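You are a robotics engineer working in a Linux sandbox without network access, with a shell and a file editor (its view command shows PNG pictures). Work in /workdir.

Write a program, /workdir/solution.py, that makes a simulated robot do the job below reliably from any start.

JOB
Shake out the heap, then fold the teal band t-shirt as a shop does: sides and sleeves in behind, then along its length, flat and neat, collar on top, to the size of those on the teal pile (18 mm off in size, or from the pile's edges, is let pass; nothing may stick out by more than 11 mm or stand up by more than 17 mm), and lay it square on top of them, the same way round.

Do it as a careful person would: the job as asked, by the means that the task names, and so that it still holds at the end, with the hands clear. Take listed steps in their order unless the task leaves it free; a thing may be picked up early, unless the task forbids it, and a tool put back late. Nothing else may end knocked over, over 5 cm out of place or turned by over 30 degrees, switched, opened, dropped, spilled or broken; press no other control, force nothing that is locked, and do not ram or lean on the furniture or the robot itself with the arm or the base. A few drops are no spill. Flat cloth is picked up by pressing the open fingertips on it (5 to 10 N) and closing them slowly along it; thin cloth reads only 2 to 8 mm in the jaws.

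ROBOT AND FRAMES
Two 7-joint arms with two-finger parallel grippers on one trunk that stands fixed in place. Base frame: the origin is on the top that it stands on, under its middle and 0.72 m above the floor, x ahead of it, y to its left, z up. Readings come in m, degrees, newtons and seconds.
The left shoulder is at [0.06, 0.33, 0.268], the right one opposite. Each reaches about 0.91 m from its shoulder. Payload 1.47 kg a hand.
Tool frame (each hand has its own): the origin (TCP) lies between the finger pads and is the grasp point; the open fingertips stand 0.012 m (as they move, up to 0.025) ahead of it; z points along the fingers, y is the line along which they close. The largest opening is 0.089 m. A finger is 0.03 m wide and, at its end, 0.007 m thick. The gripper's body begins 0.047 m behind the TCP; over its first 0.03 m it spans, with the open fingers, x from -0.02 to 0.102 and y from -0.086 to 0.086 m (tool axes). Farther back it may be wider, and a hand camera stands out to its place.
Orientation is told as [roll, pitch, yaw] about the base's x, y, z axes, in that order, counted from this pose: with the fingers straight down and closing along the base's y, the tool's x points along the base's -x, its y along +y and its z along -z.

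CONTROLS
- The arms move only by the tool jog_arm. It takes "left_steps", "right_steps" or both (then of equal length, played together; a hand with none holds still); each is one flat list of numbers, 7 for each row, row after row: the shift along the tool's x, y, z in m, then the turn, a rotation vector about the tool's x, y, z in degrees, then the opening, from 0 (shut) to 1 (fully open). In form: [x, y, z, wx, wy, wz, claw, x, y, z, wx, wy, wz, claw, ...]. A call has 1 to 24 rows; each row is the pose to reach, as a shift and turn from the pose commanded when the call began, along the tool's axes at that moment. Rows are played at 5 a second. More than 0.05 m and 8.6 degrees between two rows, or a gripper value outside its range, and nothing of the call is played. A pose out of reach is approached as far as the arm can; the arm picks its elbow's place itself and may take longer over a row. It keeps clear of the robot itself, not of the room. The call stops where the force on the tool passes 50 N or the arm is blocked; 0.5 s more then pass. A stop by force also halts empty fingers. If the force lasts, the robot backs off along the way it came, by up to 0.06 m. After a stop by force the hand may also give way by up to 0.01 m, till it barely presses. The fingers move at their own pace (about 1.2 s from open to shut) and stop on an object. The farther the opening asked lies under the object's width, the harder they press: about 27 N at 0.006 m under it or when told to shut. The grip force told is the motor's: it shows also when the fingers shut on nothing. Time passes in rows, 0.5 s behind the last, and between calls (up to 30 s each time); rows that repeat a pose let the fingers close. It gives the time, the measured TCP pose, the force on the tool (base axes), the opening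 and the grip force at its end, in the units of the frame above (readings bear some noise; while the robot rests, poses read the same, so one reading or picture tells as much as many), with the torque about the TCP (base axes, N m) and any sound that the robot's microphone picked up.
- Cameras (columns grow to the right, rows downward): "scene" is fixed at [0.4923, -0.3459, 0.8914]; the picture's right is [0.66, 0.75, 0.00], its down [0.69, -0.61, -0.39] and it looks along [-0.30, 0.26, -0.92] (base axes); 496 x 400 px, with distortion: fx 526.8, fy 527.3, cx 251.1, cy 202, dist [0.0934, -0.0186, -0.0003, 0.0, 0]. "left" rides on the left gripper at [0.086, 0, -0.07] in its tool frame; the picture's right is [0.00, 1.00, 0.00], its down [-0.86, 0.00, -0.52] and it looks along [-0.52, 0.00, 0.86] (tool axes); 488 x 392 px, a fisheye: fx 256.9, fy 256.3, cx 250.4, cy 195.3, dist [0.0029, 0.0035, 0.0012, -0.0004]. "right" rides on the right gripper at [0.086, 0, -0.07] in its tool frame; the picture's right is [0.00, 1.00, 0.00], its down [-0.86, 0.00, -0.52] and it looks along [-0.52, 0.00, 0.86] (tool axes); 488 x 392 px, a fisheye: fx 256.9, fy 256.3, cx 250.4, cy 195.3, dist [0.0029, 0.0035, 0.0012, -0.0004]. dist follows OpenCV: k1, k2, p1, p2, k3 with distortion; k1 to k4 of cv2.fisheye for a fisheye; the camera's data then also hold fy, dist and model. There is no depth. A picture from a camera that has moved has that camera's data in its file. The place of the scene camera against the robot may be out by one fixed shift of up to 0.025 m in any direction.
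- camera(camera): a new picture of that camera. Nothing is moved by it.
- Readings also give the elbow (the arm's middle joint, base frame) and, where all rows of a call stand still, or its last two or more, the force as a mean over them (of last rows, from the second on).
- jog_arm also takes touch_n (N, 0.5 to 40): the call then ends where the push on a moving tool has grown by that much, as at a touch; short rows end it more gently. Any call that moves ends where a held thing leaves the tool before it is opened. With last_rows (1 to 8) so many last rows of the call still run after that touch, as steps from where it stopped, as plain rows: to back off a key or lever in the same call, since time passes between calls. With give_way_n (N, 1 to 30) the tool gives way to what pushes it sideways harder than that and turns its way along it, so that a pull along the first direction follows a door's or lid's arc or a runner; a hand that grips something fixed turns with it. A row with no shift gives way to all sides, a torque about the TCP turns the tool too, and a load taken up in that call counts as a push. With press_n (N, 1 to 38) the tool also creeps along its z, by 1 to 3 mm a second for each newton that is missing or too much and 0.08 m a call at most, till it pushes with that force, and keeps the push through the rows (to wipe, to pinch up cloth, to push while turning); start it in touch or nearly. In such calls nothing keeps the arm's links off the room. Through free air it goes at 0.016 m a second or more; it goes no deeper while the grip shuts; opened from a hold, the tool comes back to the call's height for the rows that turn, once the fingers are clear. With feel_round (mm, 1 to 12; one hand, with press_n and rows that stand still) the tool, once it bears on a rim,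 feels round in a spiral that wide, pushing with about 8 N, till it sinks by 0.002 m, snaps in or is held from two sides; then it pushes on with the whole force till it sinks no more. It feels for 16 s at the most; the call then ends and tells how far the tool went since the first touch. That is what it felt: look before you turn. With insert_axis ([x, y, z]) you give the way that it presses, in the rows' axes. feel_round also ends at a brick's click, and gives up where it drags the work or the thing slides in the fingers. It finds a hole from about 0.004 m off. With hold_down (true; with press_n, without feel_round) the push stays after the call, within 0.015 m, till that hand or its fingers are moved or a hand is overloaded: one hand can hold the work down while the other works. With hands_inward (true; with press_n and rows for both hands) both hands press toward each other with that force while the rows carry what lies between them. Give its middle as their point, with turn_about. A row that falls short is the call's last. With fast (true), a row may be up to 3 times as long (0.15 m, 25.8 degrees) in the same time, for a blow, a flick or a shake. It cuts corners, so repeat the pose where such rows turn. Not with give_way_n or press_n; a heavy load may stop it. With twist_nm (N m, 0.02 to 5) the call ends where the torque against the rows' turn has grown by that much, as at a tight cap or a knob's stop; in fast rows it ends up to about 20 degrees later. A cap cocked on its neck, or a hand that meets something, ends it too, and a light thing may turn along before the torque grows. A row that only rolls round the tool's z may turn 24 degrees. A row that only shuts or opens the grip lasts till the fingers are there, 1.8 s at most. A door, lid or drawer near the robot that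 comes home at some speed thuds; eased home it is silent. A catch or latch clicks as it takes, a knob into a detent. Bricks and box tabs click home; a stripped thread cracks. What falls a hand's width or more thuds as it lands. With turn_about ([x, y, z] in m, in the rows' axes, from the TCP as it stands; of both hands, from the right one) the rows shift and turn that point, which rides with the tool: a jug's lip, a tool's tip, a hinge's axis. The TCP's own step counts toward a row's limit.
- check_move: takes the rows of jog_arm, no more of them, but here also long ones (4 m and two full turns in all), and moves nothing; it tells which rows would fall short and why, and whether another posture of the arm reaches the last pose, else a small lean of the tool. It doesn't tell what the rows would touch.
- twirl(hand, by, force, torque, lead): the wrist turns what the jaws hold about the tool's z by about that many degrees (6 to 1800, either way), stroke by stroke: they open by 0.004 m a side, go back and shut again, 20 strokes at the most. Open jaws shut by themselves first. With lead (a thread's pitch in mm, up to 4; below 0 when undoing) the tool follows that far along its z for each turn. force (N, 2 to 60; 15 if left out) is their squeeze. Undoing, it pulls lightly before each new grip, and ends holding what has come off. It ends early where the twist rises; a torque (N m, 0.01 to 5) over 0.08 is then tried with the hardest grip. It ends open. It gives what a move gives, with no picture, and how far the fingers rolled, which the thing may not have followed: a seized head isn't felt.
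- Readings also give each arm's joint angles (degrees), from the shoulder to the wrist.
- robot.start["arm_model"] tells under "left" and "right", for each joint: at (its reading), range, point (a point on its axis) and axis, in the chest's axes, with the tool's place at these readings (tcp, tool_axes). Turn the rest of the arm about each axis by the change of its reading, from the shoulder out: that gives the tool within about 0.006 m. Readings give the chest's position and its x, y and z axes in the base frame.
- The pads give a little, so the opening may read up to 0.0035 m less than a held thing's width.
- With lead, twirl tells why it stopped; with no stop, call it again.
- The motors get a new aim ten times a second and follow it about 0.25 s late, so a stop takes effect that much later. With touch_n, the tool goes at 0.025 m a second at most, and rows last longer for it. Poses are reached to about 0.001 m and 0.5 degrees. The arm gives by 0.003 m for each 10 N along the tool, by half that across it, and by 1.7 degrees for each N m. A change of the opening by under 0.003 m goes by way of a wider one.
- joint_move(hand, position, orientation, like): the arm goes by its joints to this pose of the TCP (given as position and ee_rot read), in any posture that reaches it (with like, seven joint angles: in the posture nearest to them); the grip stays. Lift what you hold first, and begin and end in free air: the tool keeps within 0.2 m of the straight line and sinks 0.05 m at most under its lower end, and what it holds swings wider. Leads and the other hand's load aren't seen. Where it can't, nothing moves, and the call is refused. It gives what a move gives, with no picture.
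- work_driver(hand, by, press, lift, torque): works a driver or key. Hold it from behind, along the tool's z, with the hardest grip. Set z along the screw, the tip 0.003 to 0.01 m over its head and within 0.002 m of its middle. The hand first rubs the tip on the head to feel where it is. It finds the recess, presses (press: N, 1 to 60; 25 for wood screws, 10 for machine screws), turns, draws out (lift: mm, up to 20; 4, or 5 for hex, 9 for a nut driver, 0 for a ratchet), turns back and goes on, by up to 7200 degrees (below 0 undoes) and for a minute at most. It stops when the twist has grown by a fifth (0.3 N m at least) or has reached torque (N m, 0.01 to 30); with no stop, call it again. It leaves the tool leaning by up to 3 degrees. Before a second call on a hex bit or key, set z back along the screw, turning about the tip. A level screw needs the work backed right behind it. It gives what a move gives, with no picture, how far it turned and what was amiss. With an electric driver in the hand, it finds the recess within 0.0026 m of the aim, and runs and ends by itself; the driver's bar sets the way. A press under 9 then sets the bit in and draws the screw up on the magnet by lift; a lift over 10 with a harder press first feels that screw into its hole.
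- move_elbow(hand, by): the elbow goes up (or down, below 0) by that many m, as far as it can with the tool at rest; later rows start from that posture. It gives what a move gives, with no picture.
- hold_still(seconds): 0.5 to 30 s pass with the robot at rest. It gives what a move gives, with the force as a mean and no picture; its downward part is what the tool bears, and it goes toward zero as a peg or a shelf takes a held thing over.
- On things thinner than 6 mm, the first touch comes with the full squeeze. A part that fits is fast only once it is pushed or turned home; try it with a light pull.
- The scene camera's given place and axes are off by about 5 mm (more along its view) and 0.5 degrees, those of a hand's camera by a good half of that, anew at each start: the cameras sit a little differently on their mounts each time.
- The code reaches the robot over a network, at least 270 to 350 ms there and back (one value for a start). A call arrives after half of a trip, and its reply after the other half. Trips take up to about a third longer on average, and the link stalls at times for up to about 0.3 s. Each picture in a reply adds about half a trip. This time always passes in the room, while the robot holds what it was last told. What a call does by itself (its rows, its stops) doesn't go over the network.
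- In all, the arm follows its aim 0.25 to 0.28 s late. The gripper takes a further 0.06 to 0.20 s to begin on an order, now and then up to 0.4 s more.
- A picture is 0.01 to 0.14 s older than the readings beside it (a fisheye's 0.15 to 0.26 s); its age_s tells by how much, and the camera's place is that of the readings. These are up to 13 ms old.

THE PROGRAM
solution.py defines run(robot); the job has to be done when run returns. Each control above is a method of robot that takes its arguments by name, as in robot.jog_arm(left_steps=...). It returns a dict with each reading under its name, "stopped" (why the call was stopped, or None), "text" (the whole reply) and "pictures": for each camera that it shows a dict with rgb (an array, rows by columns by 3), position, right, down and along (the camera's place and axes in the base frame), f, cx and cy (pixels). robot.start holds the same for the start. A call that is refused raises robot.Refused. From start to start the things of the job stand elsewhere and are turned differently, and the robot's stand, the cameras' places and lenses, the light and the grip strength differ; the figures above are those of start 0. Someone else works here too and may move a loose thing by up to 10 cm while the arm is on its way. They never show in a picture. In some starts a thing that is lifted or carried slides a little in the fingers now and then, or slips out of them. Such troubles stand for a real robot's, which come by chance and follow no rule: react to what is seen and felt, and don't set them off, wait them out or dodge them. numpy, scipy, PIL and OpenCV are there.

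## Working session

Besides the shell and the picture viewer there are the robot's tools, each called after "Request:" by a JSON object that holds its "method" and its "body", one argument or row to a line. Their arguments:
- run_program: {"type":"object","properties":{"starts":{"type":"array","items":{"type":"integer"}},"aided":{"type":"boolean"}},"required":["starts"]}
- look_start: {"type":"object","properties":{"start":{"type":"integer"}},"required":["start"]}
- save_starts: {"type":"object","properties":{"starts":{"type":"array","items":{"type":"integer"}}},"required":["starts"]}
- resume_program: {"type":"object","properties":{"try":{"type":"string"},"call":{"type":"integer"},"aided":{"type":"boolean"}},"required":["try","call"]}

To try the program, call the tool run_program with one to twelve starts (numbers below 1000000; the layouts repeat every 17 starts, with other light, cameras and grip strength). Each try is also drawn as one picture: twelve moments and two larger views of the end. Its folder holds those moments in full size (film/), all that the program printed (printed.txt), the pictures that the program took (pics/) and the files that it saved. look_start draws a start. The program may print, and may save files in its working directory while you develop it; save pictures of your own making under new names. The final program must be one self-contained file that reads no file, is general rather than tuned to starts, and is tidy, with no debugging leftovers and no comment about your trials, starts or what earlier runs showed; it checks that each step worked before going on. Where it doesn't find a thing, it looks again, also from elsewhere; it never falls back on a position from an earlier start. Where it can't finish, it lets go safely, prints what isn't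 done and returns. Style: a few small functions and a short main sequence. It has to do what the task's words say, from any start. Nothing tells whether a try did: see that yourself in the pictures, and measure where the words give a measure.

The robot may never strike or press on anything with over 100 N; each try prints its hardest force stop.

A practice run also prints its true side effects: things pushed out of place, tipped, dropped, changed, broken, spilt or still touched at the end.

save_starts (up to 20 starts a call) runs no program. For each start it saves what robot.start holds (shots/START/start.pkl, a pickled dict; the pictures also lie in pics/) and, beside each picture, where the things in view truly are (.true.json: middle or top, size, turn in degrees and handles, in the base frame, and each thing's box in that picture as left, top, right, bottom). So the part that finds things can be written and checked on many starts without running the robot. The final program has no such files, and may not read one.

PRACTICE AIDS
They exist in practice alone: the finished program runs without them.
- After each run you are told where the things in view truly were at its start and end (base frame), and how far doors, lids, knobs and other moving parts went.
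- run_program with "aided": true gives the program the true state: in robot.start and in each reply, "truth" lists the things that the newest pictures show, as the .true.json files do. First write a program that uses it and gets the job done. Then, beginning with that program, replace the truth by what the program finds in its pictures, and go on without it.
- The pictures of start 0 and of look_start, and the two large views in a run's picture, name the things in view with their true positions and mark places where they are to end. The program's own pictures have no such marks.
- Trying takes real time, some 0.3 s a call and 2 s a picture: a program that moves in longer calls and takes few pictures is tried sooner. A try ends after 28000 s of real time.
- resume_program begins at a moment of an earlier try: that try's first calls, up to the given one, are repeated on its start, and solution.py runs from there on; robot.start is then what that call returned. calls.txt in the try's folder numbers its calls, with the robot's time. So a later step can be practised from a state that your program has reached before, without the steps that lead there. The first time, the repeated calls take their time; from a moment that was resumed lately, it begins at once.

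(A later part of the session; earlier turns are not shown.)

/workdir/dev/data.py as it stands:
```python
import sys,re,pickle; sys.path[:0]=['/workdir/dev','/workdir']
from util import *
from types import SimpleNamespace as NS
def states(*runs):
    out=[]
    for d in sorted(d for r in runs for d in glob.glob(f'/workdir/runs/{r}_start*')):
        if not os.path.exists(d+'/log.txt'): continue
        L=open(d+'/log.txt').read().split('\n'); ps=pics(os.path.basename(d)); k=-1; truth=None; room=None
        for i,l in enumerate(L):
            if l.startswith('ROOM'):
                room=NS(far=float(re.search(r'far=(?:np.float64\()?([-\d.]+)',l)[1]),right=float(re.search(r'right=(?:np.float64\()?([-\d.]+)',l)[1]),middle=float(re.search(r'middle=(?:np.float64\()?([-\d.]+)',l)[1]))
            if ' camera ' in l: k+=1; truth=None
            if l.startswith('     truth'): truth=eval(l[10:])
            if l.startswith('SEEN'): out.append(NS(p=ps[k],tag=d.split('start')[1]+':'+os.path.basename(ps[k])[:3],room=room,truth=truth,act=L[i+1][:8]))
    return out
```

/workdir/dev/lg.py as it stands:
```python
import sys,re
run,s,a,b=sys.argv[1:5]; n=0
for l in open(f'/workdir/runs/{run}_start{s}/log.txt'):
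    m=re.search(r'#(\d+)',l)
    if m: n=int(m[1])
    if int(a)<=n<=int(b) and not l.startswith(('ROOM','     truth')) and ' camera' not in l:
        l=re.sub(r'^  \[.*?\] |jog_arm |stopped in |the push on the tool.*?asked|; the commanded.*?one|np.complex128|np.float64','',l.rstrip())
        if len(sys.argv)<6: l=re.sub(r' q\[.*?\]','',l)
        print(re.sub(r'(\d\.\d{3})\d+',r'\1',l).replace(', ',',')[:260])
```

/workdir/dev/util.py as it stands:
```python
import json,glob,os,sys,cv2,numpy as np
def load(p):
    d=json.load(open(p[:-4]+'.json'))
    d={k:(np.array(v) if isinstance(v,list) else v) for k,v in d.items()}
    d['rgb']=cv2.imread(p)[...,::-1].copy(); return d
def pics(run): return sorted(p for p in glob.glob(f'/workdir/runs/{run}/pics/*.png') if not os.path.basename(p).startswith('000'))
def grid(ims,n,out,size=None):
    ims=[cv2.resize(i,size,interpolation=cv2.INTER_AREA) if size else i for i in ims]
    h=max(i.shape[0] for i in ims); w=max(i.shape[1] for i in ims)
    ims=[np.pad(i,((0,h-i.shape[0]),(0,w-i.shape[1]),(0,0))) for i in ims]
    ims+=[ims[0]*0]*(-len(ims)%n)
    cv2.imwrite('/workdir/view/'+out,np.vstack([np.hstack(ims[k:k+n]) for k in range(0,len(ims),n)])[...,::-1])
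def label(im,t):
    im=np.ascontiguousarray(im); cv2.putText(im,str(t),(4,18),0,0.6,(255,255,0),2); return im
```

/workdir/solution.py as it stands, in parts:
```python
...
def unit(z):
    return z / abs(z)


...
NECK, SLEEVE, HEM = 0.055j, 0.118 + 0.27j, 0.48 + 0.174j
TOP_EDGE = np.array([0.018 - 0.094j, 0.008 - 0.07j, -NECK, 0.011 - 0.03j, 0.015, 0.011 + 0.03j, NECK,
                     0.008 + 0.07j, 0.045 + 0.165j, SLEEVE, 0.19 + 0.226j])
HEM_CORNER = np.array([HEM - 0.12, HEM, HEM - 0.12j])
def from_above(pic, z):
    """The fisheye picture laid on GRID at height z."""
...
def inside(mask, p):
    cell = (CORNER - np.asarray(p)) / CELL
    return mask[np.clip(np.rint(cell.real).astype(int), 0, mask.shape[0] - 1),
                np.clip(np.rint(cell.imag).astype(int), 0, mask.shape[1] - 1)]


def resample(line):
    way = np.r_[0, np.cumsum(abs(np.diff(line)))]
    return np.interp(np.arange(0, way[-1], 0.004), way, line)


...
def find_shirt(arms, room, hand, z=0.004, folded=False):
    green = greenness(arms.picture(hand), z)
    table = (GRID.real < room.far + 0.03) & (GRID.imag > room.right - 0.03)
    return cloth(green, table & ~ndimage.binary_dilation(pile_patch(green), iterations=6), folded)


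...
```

View /workdir/view/a.png

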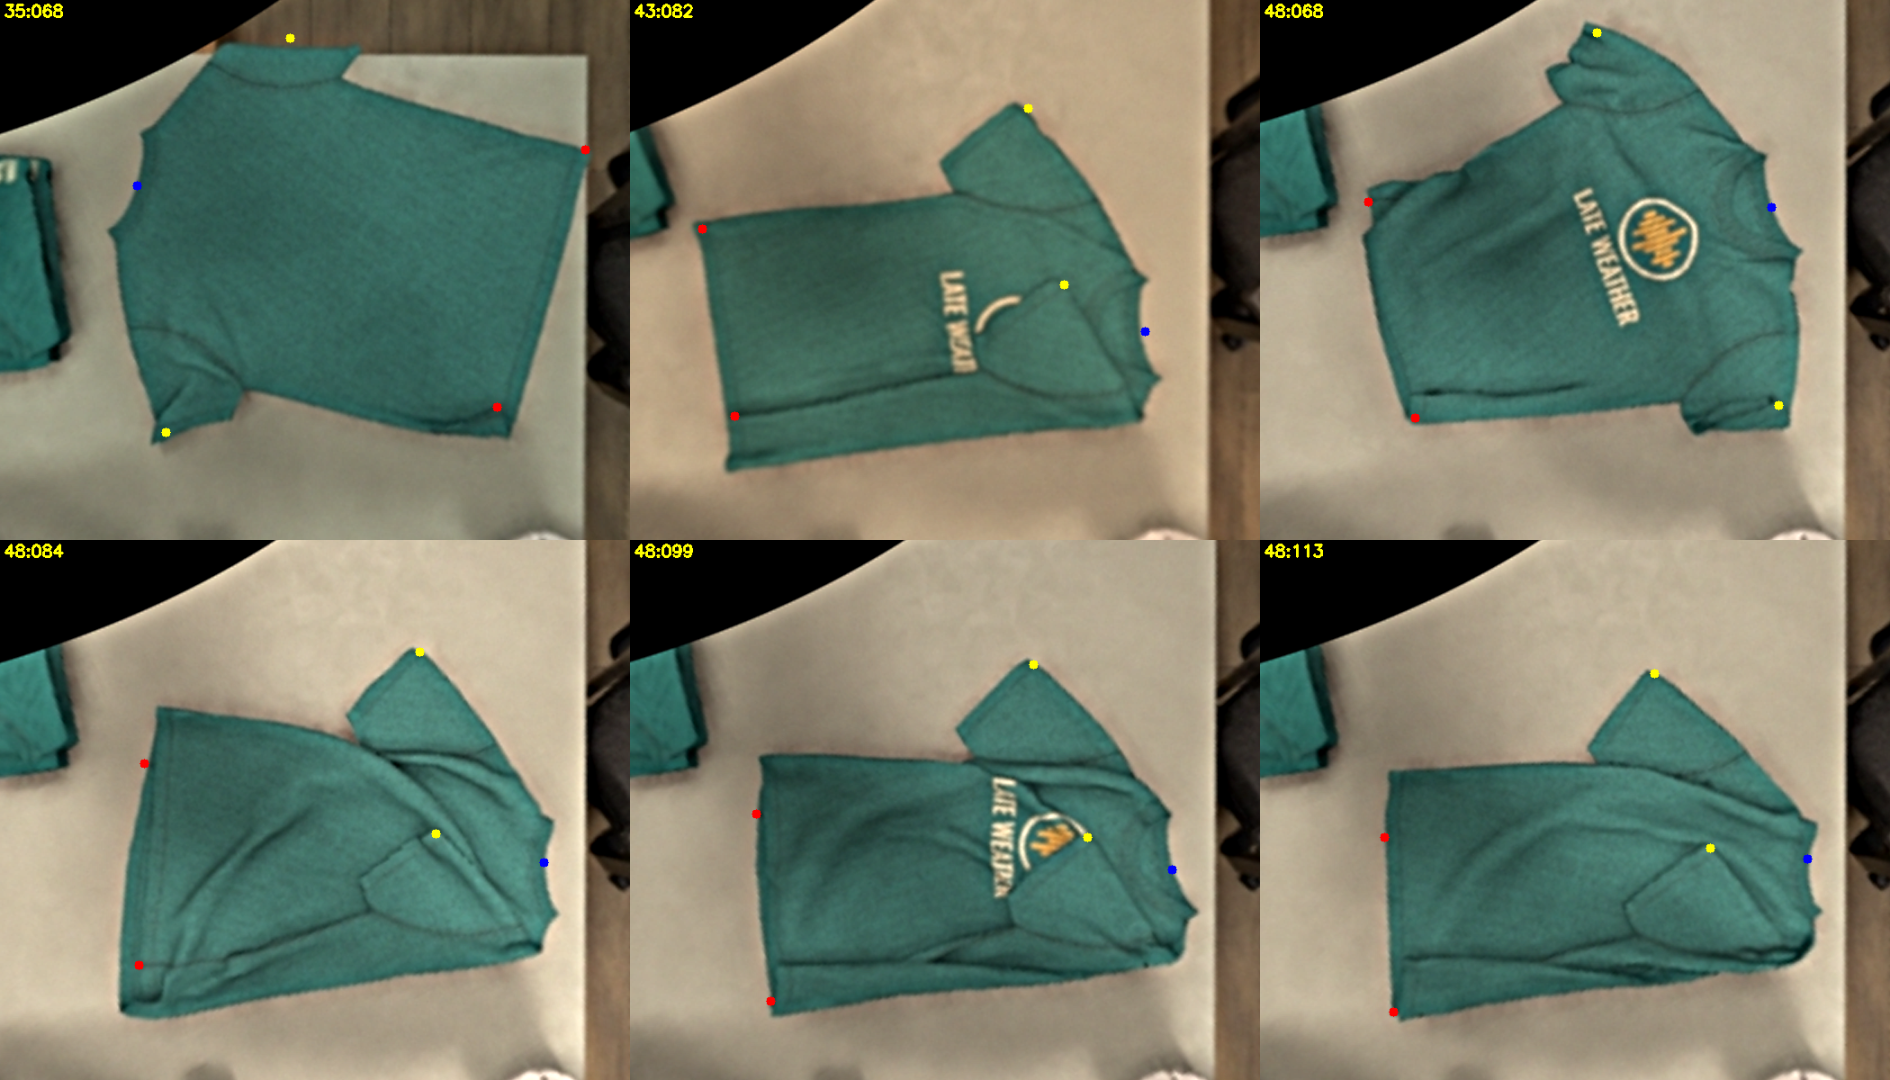

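```bash
cd /workdir; cp -r src dev/src_v022; cat > /tmp/m3.py <<'E'
import sys; sys.path[:0]=['/workdir/dev','/workdir']
from data import *
from solution import *
import solution as S
NOTCH=np.r_[TOP_EDGE[:8],0.018+0.094j]
def match(edge, pattern, far):
    pattern = resample(pattern)
    runs = edge[(np.arange(len(edge))[:, None] + np.arange(len(pattern))) % len(edge)]
    weight = np.cumprod(runs.real < far - 0.005, axis=1) + 1e-6
    share = weight.mean(axis=1)
    def mean(v):
        return (weight * v).mean(axis=1) / share
    middles, centres = mean(runs), mean(pattern)
    shapes = pattern - centres[:, None]
    axes = unit(mean((runs - middles[:, None]) * shapes.conj()))
    misfit = np.sqrt(mean(abs(runs - middles[:, None] - axes[:, None] * shapes) ** 2))
    return misfit + K[0] * (1 - share) ** 2, middles - axes * centres, axes
K=[0.02,1.0]
def find_side(shirt, far, held=-1):
    sides = []
    for sign in (1,-1):
        def mirror(p):
            return p if sign > 0 else np.conj(p)
        edge=shirt.edge[::sign]
        top, _, _ = match(edge, mirror(TOP_EDGE), far)
        notch, _, _ = match(edge, mirror(NOTCH), far)
        part, necks, top_axes = match(edge, mirror(TOP_EDGE[:-2]), far)
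        low, origins, low_axes = match(edge, mirror(HEM_CORNER), far)
        hems = origins + low_axes * mirror(HEM)
        gap = abs(hems - (necks + top_axes * mirror(HEM))[:, None])
        body = mirror((np.linspace(0.08, 0.3, 5)[:, None] + 1j * np.linspace(0, 0.14, 4)).ravel())
        bare = 1 - inside(shirt.mask, necks[:, None] + top_axes[:, None] * body).mean(axis=1)
        cost = (top + K[1]*notch + 0.02 * bare)[:, None] + 0.25 * low + 0.04 * gap + 0.004 * abs(np.angle(low_axes / top_axes[:, None]))
        i, j = np.unravel_index(cost.argmin(), cost.shape)
        least, around = cost[i, j], np.arange(-8, 9)
        i0=i
        i, j = (min((k + around // p) % len(low), key=misfit.__getitem__) for k, misfit, p in ((i, part, 2), (j, low, 1)))
        axis = unit((hems[j] - necks[i]) / mirror(HEM))
        sides.append(SimpleNamespace(full=top[i0],notch=notch[i0],
            cost=least, neck=necks[i], top_axis=top_axes[i], hem=hems[j], low_axis=low_axes[j], sign=sign,
            axis=axis, out=axis * 1j * sign, top=part[i], low=low[j], gap=abs(abs(hems[j] - necks[i]) - abs(HEM))))
    return min(sides, key=lambda s: s.cost + 0.004 * (s.out * np.conj(held)).real)
C=lambda p:complex(*p[:2])
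if __name__=='__main__':
  rows=[]
  for st in states('022'):
    pic=load(st.p); sh=S.find_shirt(NS(picture=lambda h:pic),st.room,'right')
    if sh is None or sh.area<0.058: continue
    s=find_side(sh,st.room.far); t=st.truth; n=C(t['neck']); hems=[C(p) for p in t['own_corners'][:2]]; sl=[C(p) for p in t['own_corners'][2:]]
    rows.append((s.cost,st.tag+' a%3.0f c%4.1f f%4.1f n%4.1f t%4.1f l%4.1f g%3.0f'%(sh.area*1e3,s.cost*1e3,s.full*1e3,s.notch*1e3,s.top*1e3,s.low*1e3,s.gap*1e3)+'  neck err %3.0f hem err %3.0f'%(1e3*abs(s.neck+.015*s.top_axis-n),1e3*min(abs(s.hem-h) for h in hems))+' bend %3.0f twist %3.0f'%(np.angle(s.top_axis/s.axis,deg=True)*s.sign,np.angle(s.low_axis/s.axis,deg=True)*s.sign)))
  for r in sorted(rows): print(r[1])
E
python /tmp/m3.py
```

```text
39:107 a150 c 3.4 f 2.0 n 0.9 t 1.3 l 0.9 g  3  neck err  11 hem err  17 bend  -1 twist  -1
43:082 a137 c 4.7 f 1.9 n 1.9 t 1.8 l 1.7 g  7  neck err  12 hem err   9 bend  -1 twist  -3
43:067 a147 c 5.1 f 2.4 n 1.7 t 2.3 l 2.7 g  8  neck err  12 hem err   9 bend   0 twist  -1
43:097 a135 c 5.1 f 2.8 n 1.7 t 2.6 l 1.3 g  5  neck err  12 hem err  14 bend   1 twist   1
47:110 a139 c 5.2 f 2.2 n 1.6 t 1.5 l 2.3 g  8  neck err   6 hem err   6 bend   2 twist   1
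34:083 a141 c 5.5 f 3.0 n 1.4 t 1.6 l 2.0 g  8  neck err  10 hem err   9 bend   1 twist  -4
47:097 a137 c 6.1 f 2.7 n 2.2 t 2.3 l 2.6 g  1  neck err   6 hem err   6 bend   2 twist  -0
35:068 a173 c 8.7 f 5.4 n 1.8 t 1.6 l 0.9 g  2  neck err   5 hem err   4 bend  -3 twist   1
39:067 a157 c 8.7 f 4.8 n 2.0 t 2.0 l 1.6 g 26  neck err   7 hem err   9 bend   2 twist  -1
49:069 a170 c 9.5 f 4.6 n 2.1 t 2.1 l 1.4 g 12  neck err   4 hem err  10 bend  -6 twist   3
48:068 a155 c10.1 f 3.6 n 2.4 t 2.3 l 6.1 g 47  neck err   4 hem err  15 bend  -3 twist   9
36:069 a166 c11.2 f 7.1 n 2.0 t 2.5 l 2.6 g 25  neck err  11 hem err   5 bend  -1 twist   5
43:051 a112 c11.4 f 2.1 n 2.2 t 1.9 l23.1 g 31  neck err  10 hem err  33 bend  -2 twist   4
48:099 a130 c11.5 f 4.0 n 2.8 t 2.2 l 1.7 g 32  neck err  11 hem err  67 bend  -9 twist   7
34:068 a143 c11.7 f 6.1 n 4.6 t 4.1 l 1.5 g  4  neck err  15 hem err   2 bend   1 twist  -3
36:099 a161 c12.7 f 5.7 n 5.1 t 4.5 l 2.2 g  4  neck err 131 hem err  18 bend   3 twist  -5
45:086 a101 c13.5 f 2.0 n 1.4 t 1.4 l10.1 g 74  neck err   2 hem err  18 bend -12 twist  -2
34:052 a115 c14.3 f 6.5 n 2.4 t 3.0 l15.5 g 36  neck err   7 hem err  21 bend  -2 twist   6
48:084 a140 c15.1 f 5.4 n 4.9 t 6.1 l 1.9 g 40  neck err   9 hem err  67 bend -10 twist   7
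40:092 a 94 c15.2 f 3.8 n 3.9 t 3.1 l10.4 g 26  neck err  11 hem err  72 bend   6 twist -40
39:094 a 97 c15.3 f 4.5 n 3.6 t 4.9 l20.2 g 23  neck err  14 hem err  23 bend   1 twist  -7
45:113 a 96 c15.6 f 1.8 n 1.7 t 1.9 l21.6 g 67  neck err   2 hem err  20 bend -12 twist  18
48:113 a127 c15.6 f 8.3 n 4.9 t 8.2 l 2.9 g 22  neck err  22 hem err  74 bend  -4 twist   5
47:083 a118 c16.1 f 5.9 n 6.0 t 5.5 l 6.4 g 52  neck err   8 hem err  16 bend   5 twist   3
47:068 a147 c20.8 f10.2 n 9.0 t 5.8 l 1.9 g 26  neck err  36 hem err  23 bend  -4 twist  -2
38:063 a103 c23.0 f 6.5 n 8.5 t 7.0 l10.8 g 32  neck err  14 hem err  45 bend  -5 twist -29
35:108 a147 c24.8 f14.3 n 6.1 t 9.2 l 3.3 g  8  neck err 112 hem err  36 bend   7 twist -15
35:095 a 92 c28.6 f10.8 n 5.4 t 6.5 l 1.7 g170  neck err 113 hem err  11 bend  10 twist -33
49:052 a132 c29.4 f11.6 n 6.1 t 7.6 l24.2 g  6  neck err 250 hem err 379 bend -13 twist -30
35:051 a136 c29.8 f12.8 n 5.4 t 7.8 l22.3 g  7  neck err 242 hem err 374 bend -12 twist -38
47:052 a 79 c31.1 f14.0 n 5.7 t 6.8 l10.9 g 13  neck err 437 hem err 385 bend  -8 twist  -1
48:051 a 86 c31.2 f12.9 n 8.2 t 6.1 l16.7 g 21  neck err 444 hem err 366 bend -11 twist  15
45:099 a 81 c33.0 f 5.1 n 1.3 t 2.4 l15.0 g189  neck err   6 hem err 358 bend -37 twist  -2
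36:113 a114 c35.7 f14.9 n 5.7 t 9.2 l 4.8 g170  neck err 243 hem err  31 bend -10 twist -32
36:052 a 93 c36.4 f14.8 n11.7 t15.7 l21.4 g  3  neck err 291 hem err 355 bend -12 twist  -2
36:084 a110 c37.0 f15.1 n 5.8 t 9.4 l 3.5 g147  neck err 285 hem err 375 bend -17 twist -41
39:051 a 73 c37.2 f11.6 n 5.6 t 7.0 l18.5 g 41  neck err 202 hem err 298 bend -21 twist  -4
50:083 a 64 c41.8 f10.6 n 6.2 t 7.6 l14.7 g209  neck err 113 hem err 101 bend -30 twist -40
50:052 a 59 c43.1 f11.9 n 5.9 t 8.9 l14.3 g214  neck err  85 hem err  56 bend -39 twist -24
50:068 a 62 c43.2 f10.7 n 6.7 t 7.9 l13.7 g220  neck err 110 hem err 103 bend -28 twist -40
50:097 a 61 c44.3 f10.5 n11.6 t10.6 l 7.8 g172  neck err  49 hem err  26 bend -23 twist -35
50:110 a 62 c45.2 f11.7 n 6.4 t 7.0 l13.6 g209  neck err 107 hem err 101 bend -32 twist -42
```

```bash
cd /workdir; python - <<'E'
import sys; sys.path[:0]=['/workdir/dev','/workdir']
from util import *
import solution as S
ims=[]
for s in (34,43,47):
    ps=pics(f'022_start{s}')[-9:-4]
    for k,p in enumerate(ps):
        pic=load(p); im=pic['rgb']
        if k==0: im=S.from_above(pic,0.007)[160:360,215:505]
        if k==1: im=S.from_above(pic,0.016)[190:350,205:405]
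        if k==2: continue
        if k==4:
            c=(S.CORNER-{34:.375+.27j,43:.54+.34j,47:.54+.35j}[s])/S.CELL; im=S.from_above(pic,0.055)[int(c.real)-80:int(c.real)+80,int(c.imag)-100:int(c.imag)+100]
        im=cv2.resize(im,(490,392),interpolation=cv2.INTER_CUBIC).astype('f4'); m=cv2.GaussianBlur(im,(0,0),12); im=np.clip(m*1.25+(im-m)*1.8,0,255).astype('u1')
        ims.append(label(im,f'{s}:'+os.path.basename(p)))
grid(ims,4,'a.png')
E
python dev/lg.py 022 43 73 98 | grep -v SEEN
```

```text
t=200.7 #73 15   L [0.295,0.331,0.424] F[0.3,-1.3,0.6] w88.8 R [0.367,-0.135,0.502] F[-0.2,-0.3,0.1] w88.5
FOLD
t=206.1 #75 18   L [0.452,0.160,0.031] F[0.7,-0.1,-0.1] w40.1 R [0.590,-0.160,0.029] F[0.7,-0.2,0.9] w40.5
t=208.8 #76 3 {'press_n': 7}  L [0.453,0.159,0.027] F[-1.7,0.4,7.0] w2.7 R [0.591,-0.16,0.027] F[-2.3,0.6,7.2] w2.4
t=212.9 #77 11   L [0.361,0.146,0.032] F[0.4,0.5,0.2] w2.7 R [0.319,-0.191,0.034] F[-0.1,0.7,0.3] w1.8
t=216.3 #78 5   L [0.352,0.165,0.092] F[0.2,0.4,-0.6] w36.1 R [0.305,-0.212,0.093] F[0.0,0.3,-0.2] w35.0
t=220.6 #79 16   L [0.293,0.333,0.421] F[0.1,-0.2,-0.1] w88.5 R [0.364,-0.132,0.501] F[-0.1,0.7,0.8] w88.8
STRIP {'centre': (0.332-0.065j),'axis': (-0.121+0.992j),'length': 0.473,'width': 0.210} beyond 0.002 fill 0.981
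  widths [209,210,209,209,208,208,208]
t=226.6 #81 22   L [0.437,-0.269,0.036] F[-0.2,-0.7,0.5] w39.9 R [0.273,-0.295,0.036] F[-0.1,-0.3,0.7] w40.1
t=229.3 #82 3 {'press_n': 8}  L [0.438,-0.272,0.03] F[-1.1,1.2,8.2] w3.0 R [0.274,-0.295,0.029] F[-1.2,1.0,8.2] w2.1
t=233.7 #83 17   L [0.388,0.148,0.041] F[-0.3,-1.6,0.6] w3.0 R [0.221,0.116,0.041] F[-0.8,0.2,2.1] w2.1
t=236.2 #84 5   L [0.407,0.164,0.100] F[0.6,-0.2,0.3] w35.8 R [0.199,0.124,0.101] F[-0.7,-0.2,-0.5] w35.4
t=240.3 #85 12   L [0.294,0.329,0.425] F[0.6,-0.9,0.1] w88.7 R [0.280,-0.002,0.352] F[-0.1,-0.7,0.5] w88.6
PACKET {'centre': (0.323+0.054j),'axis': (0.147-0.989j),'length': 0.229,'width': 0.221} beyond 0.001 fill 0.987
  widths [213,216,219,221,223,223,221]
t=243.7 #87 5   L [0.477,0.338,0.424] F[-0.2,0.4,-0.1] w88.7
PILE {'centre': (0.539+0.340j),'axis': (0.961+0.275j),'length': 0.231,'width': 0.208}
t=248.8 #89 18   L [0.417,0.125,0.027] F[-0.3,1.1,5.9] w54.2 R [0.212,0.094,0.026] F[0.3,-1.5,5.2] w54.2
t=252.1 #90 10   L [0.417,0.123,0.030] F[-4.5,-1.6,14.1] w9.3 R [0.213,0.095,0.029] F[3.0,-0.3,9.2] w7.3
t=254.0 #91 5   L [0.414,0.083,0.122] F[-2.6,-1.0,-1.1] w7.1 R [0.223,0.053,0.121] F[1.8,-0.4,-1.5] w6.8
t=260.3 #93 24   L [0.595,0.424,0.283] F[-0.6,-1.9,0.3] w6.7 R [0.604,0.225,0.277] F[0.0,2.1,0.3] w5.9
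t=261.8 #94 3   L [0.610,0.462,0.283] F[1.2,-3.1,0.8] w6.7 R [0.649,0.264,0.273] F[-1.8,2.2,0.8] w5.9
t=264.9 #95 11   L [0.458,0.420,0.082] F[2.2,-2.2,0.8] w6.7 R [0.510,0.230,0.077] F[0.6,1.7,2.5] w5.9
t=268.2 #96 5   L [0.450,0.450,0.139] F[-0.2,-0.9,0.1] w36.1 R [0.519,0.199,0.135] F[0.4,-0.1,-0.5] w36.2
t=272.9 #97 19   L [0.45,0.450,0.293] F[0.3,0.5,0.4] w36.1 R [0.359,-0.071,0.222] F[0.0,-0.3,-0.7] w36.2
t=275.3 #98 4   L [0.479,0.339,0.422] F[0.8,0.3,-0.1] w88.3
```

View /workdir/view/a.png

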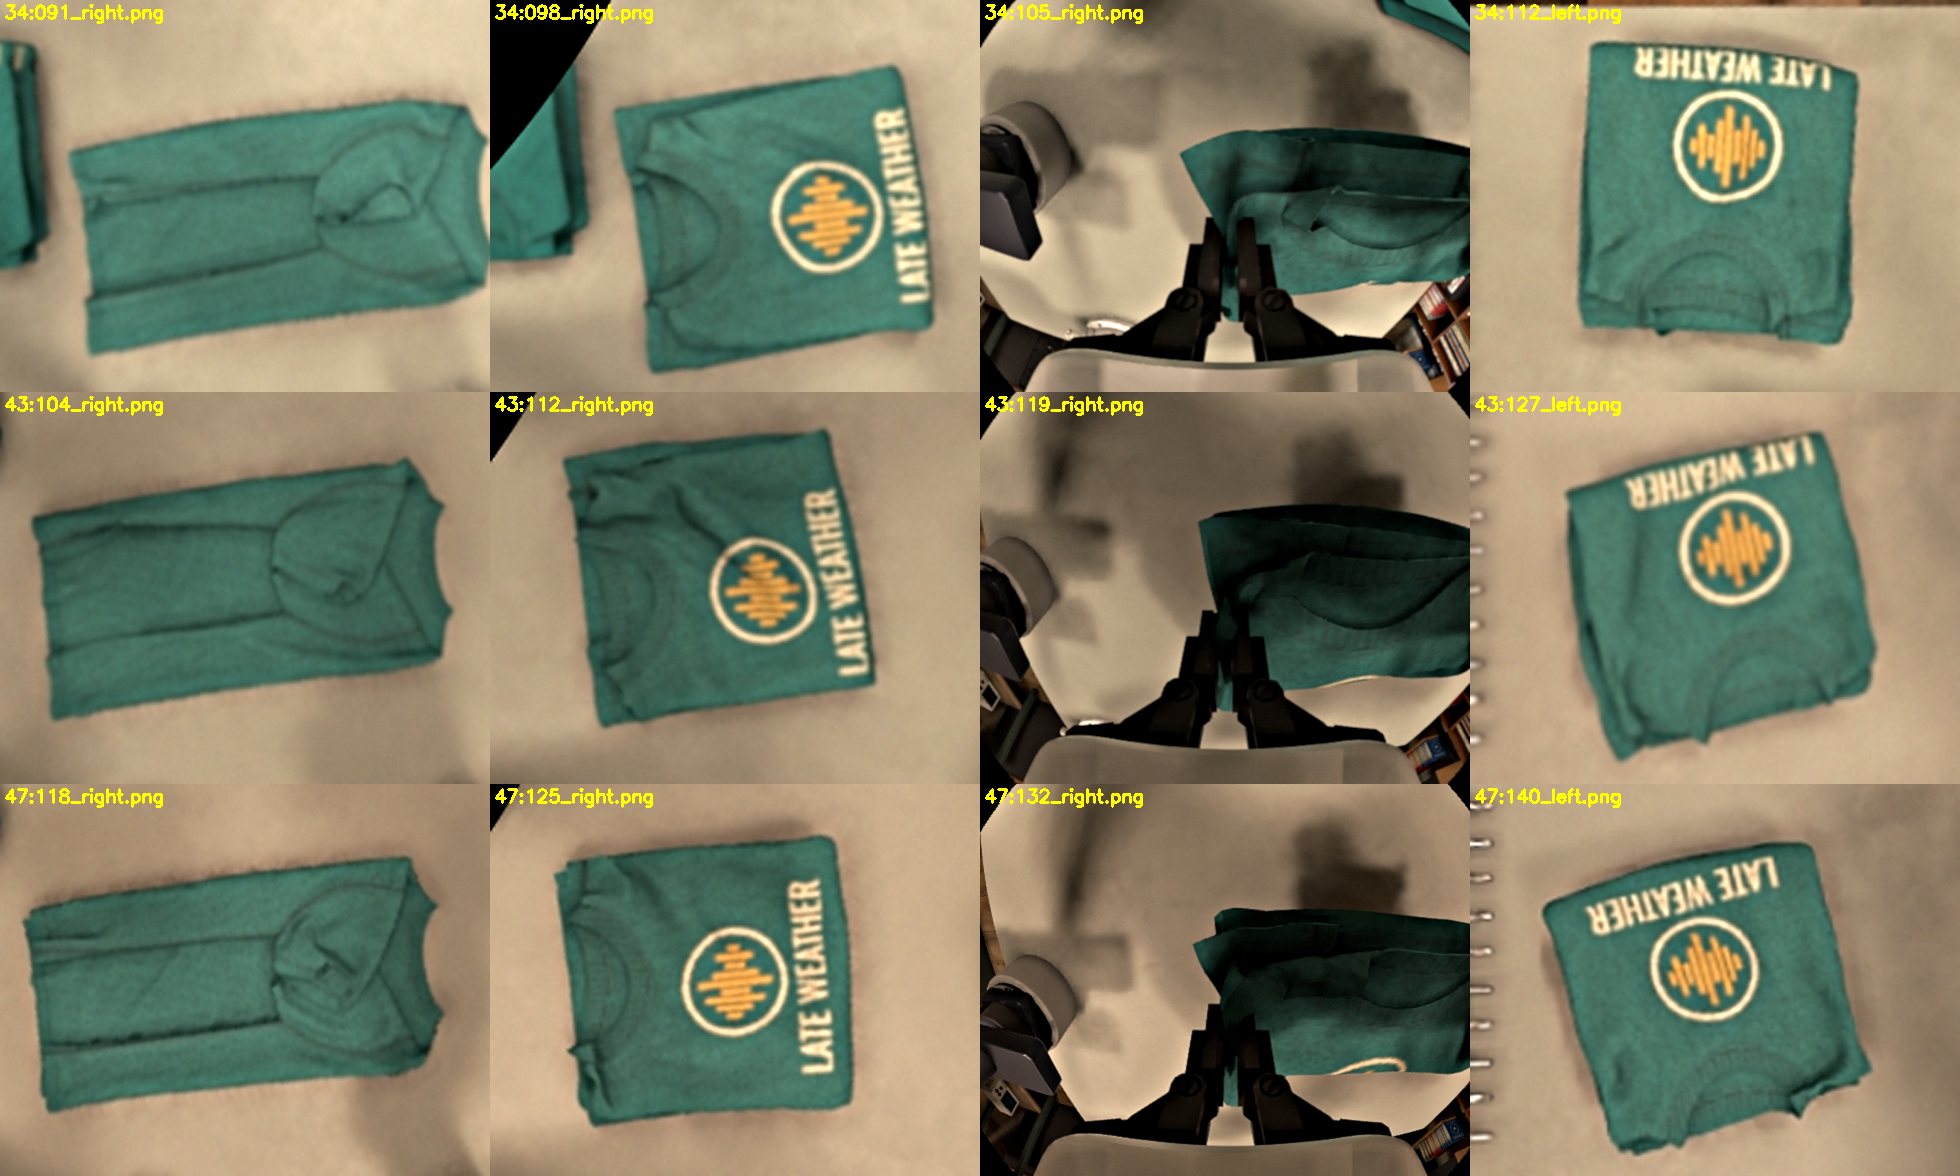

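```bash
cd /workdir; ls shots shots/3 shots/3/pics shots/20/pics 2>/dev/null | tr '\n' ' '; python - <<'E'
import sys,pickle; sys.path[:0]=['/workdir/dev','/workdir']
from util import *
ims=[]
for s in (3,20,37):
    st=pickle.load(open(f'shots/{s}/start.pkl','rb'))
    print(s,{k:v for k,v in st.items() if 'position' in k or 'rot' in k})
    for c in ('scene','left','right'):
        ims.append(label(cv2.resize(st['pictures'][c]['rgb'],(496,400)),f'{s}{c}'))
    print({k:np.round(v,3) for k,v in st['pictures']['scene'].items() if k in('position','along')})
for f in glob.glob('shots/3/pics/*.true.json'):
    for o in json.load(open(f)) if isinstance(json.load(open(f)),list) else json.load(open(f)).get('things',[]): print(f[-20:],{k:v for k,v in o.items() if k not in('box','own_corners','corners')})
grid(ims,3,'a.png')
E
```

```text
shots: 0 1 10 1003 1004 1005 1006 1007 1008 11 12 13 14 15 16 17 18 19 2 20 21 22 3 37 4 5 54 6 7 71 8 9  shots/20/pics: 000_left.json 000_left.png 000_left.true.json 000_right.json 000_right.png 000_right.true.json 000_scene.json 000_scene.png 000_scene.true.json  shots/3: pics start.pkl  shots/3/pics: 000_left.json 000_left.png 000_left.true.json 000_right.json 000_right.png 000_right.true.json 000_scene.json 000_scene.png 000_scene.true.json 3 {'left_position': [0.4939, 0.4441, 0.2722], 'left_ee_rot': [0.0, 0.0, 0.0], 'right_position': [0.4629, 0.0044, 0.2977], 'right_ee_rot': [0.0, 0.0, 0.0], 'chest position': [0.0, -0.0, 0.2679]}
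{'position': array([ 0.313, -0.03 ,  1.006]), 'along': array([-0.225,  0.099, -0.969])}
20 {'left_position': [0.3887, 0.4174, 0.3348], 'left_ee_rot': [0.0, 0.0, 0.0], 'right_position': [0.386, -0.0659, 0.2813], 'right_ee_rot': [0.0, 0.0, 0.0], 'chest position': [0.0001, -0.0, 0.2681]}
{'position': array([0.328, 0.172, 0.98 ]), 'along': array([-0.259, -0.185, -0.948])}
37 {'left_position': [0.3535, 0.299, 0.3333], 'left_ee_rot': [0.0, 0.0, 0.0], 'right_position': [0.4629, 0.0083, 0.3148], 'right_ee_rot': [0.0, 0.0, 0.0], 'chest position': [0.0, -0.0002, 0.2681]}
{'position': array([ 0.326, -0.035,  0.934]), 'along': array([-0.261,  0.112, -0.959])}
/000_scene.true.json {'name': 'teal band t-shirt', 'centre': [0.269, 0.019, 0.035], 'top_z': 0.127, 'lies_open': 0.17, 'neck': [0.374, 0.004, 0.002]}
/000_right.true.json {'name': 'teal band t-shirt', 'centre': [0.269, 0.019, 0.035], 'top_z': 0.127, 'lies_open': 0.17, 'neck': [0.374, 0.004, 0.002]}
s/000_left.true.json {'name': 'teal band t-shirt', 'centre': [0.269, 0.019, 0.035], 'top_z': 0.127, 'lies_open': 0.17, 'neck': [0.374, 0.004, 0.002]}
```

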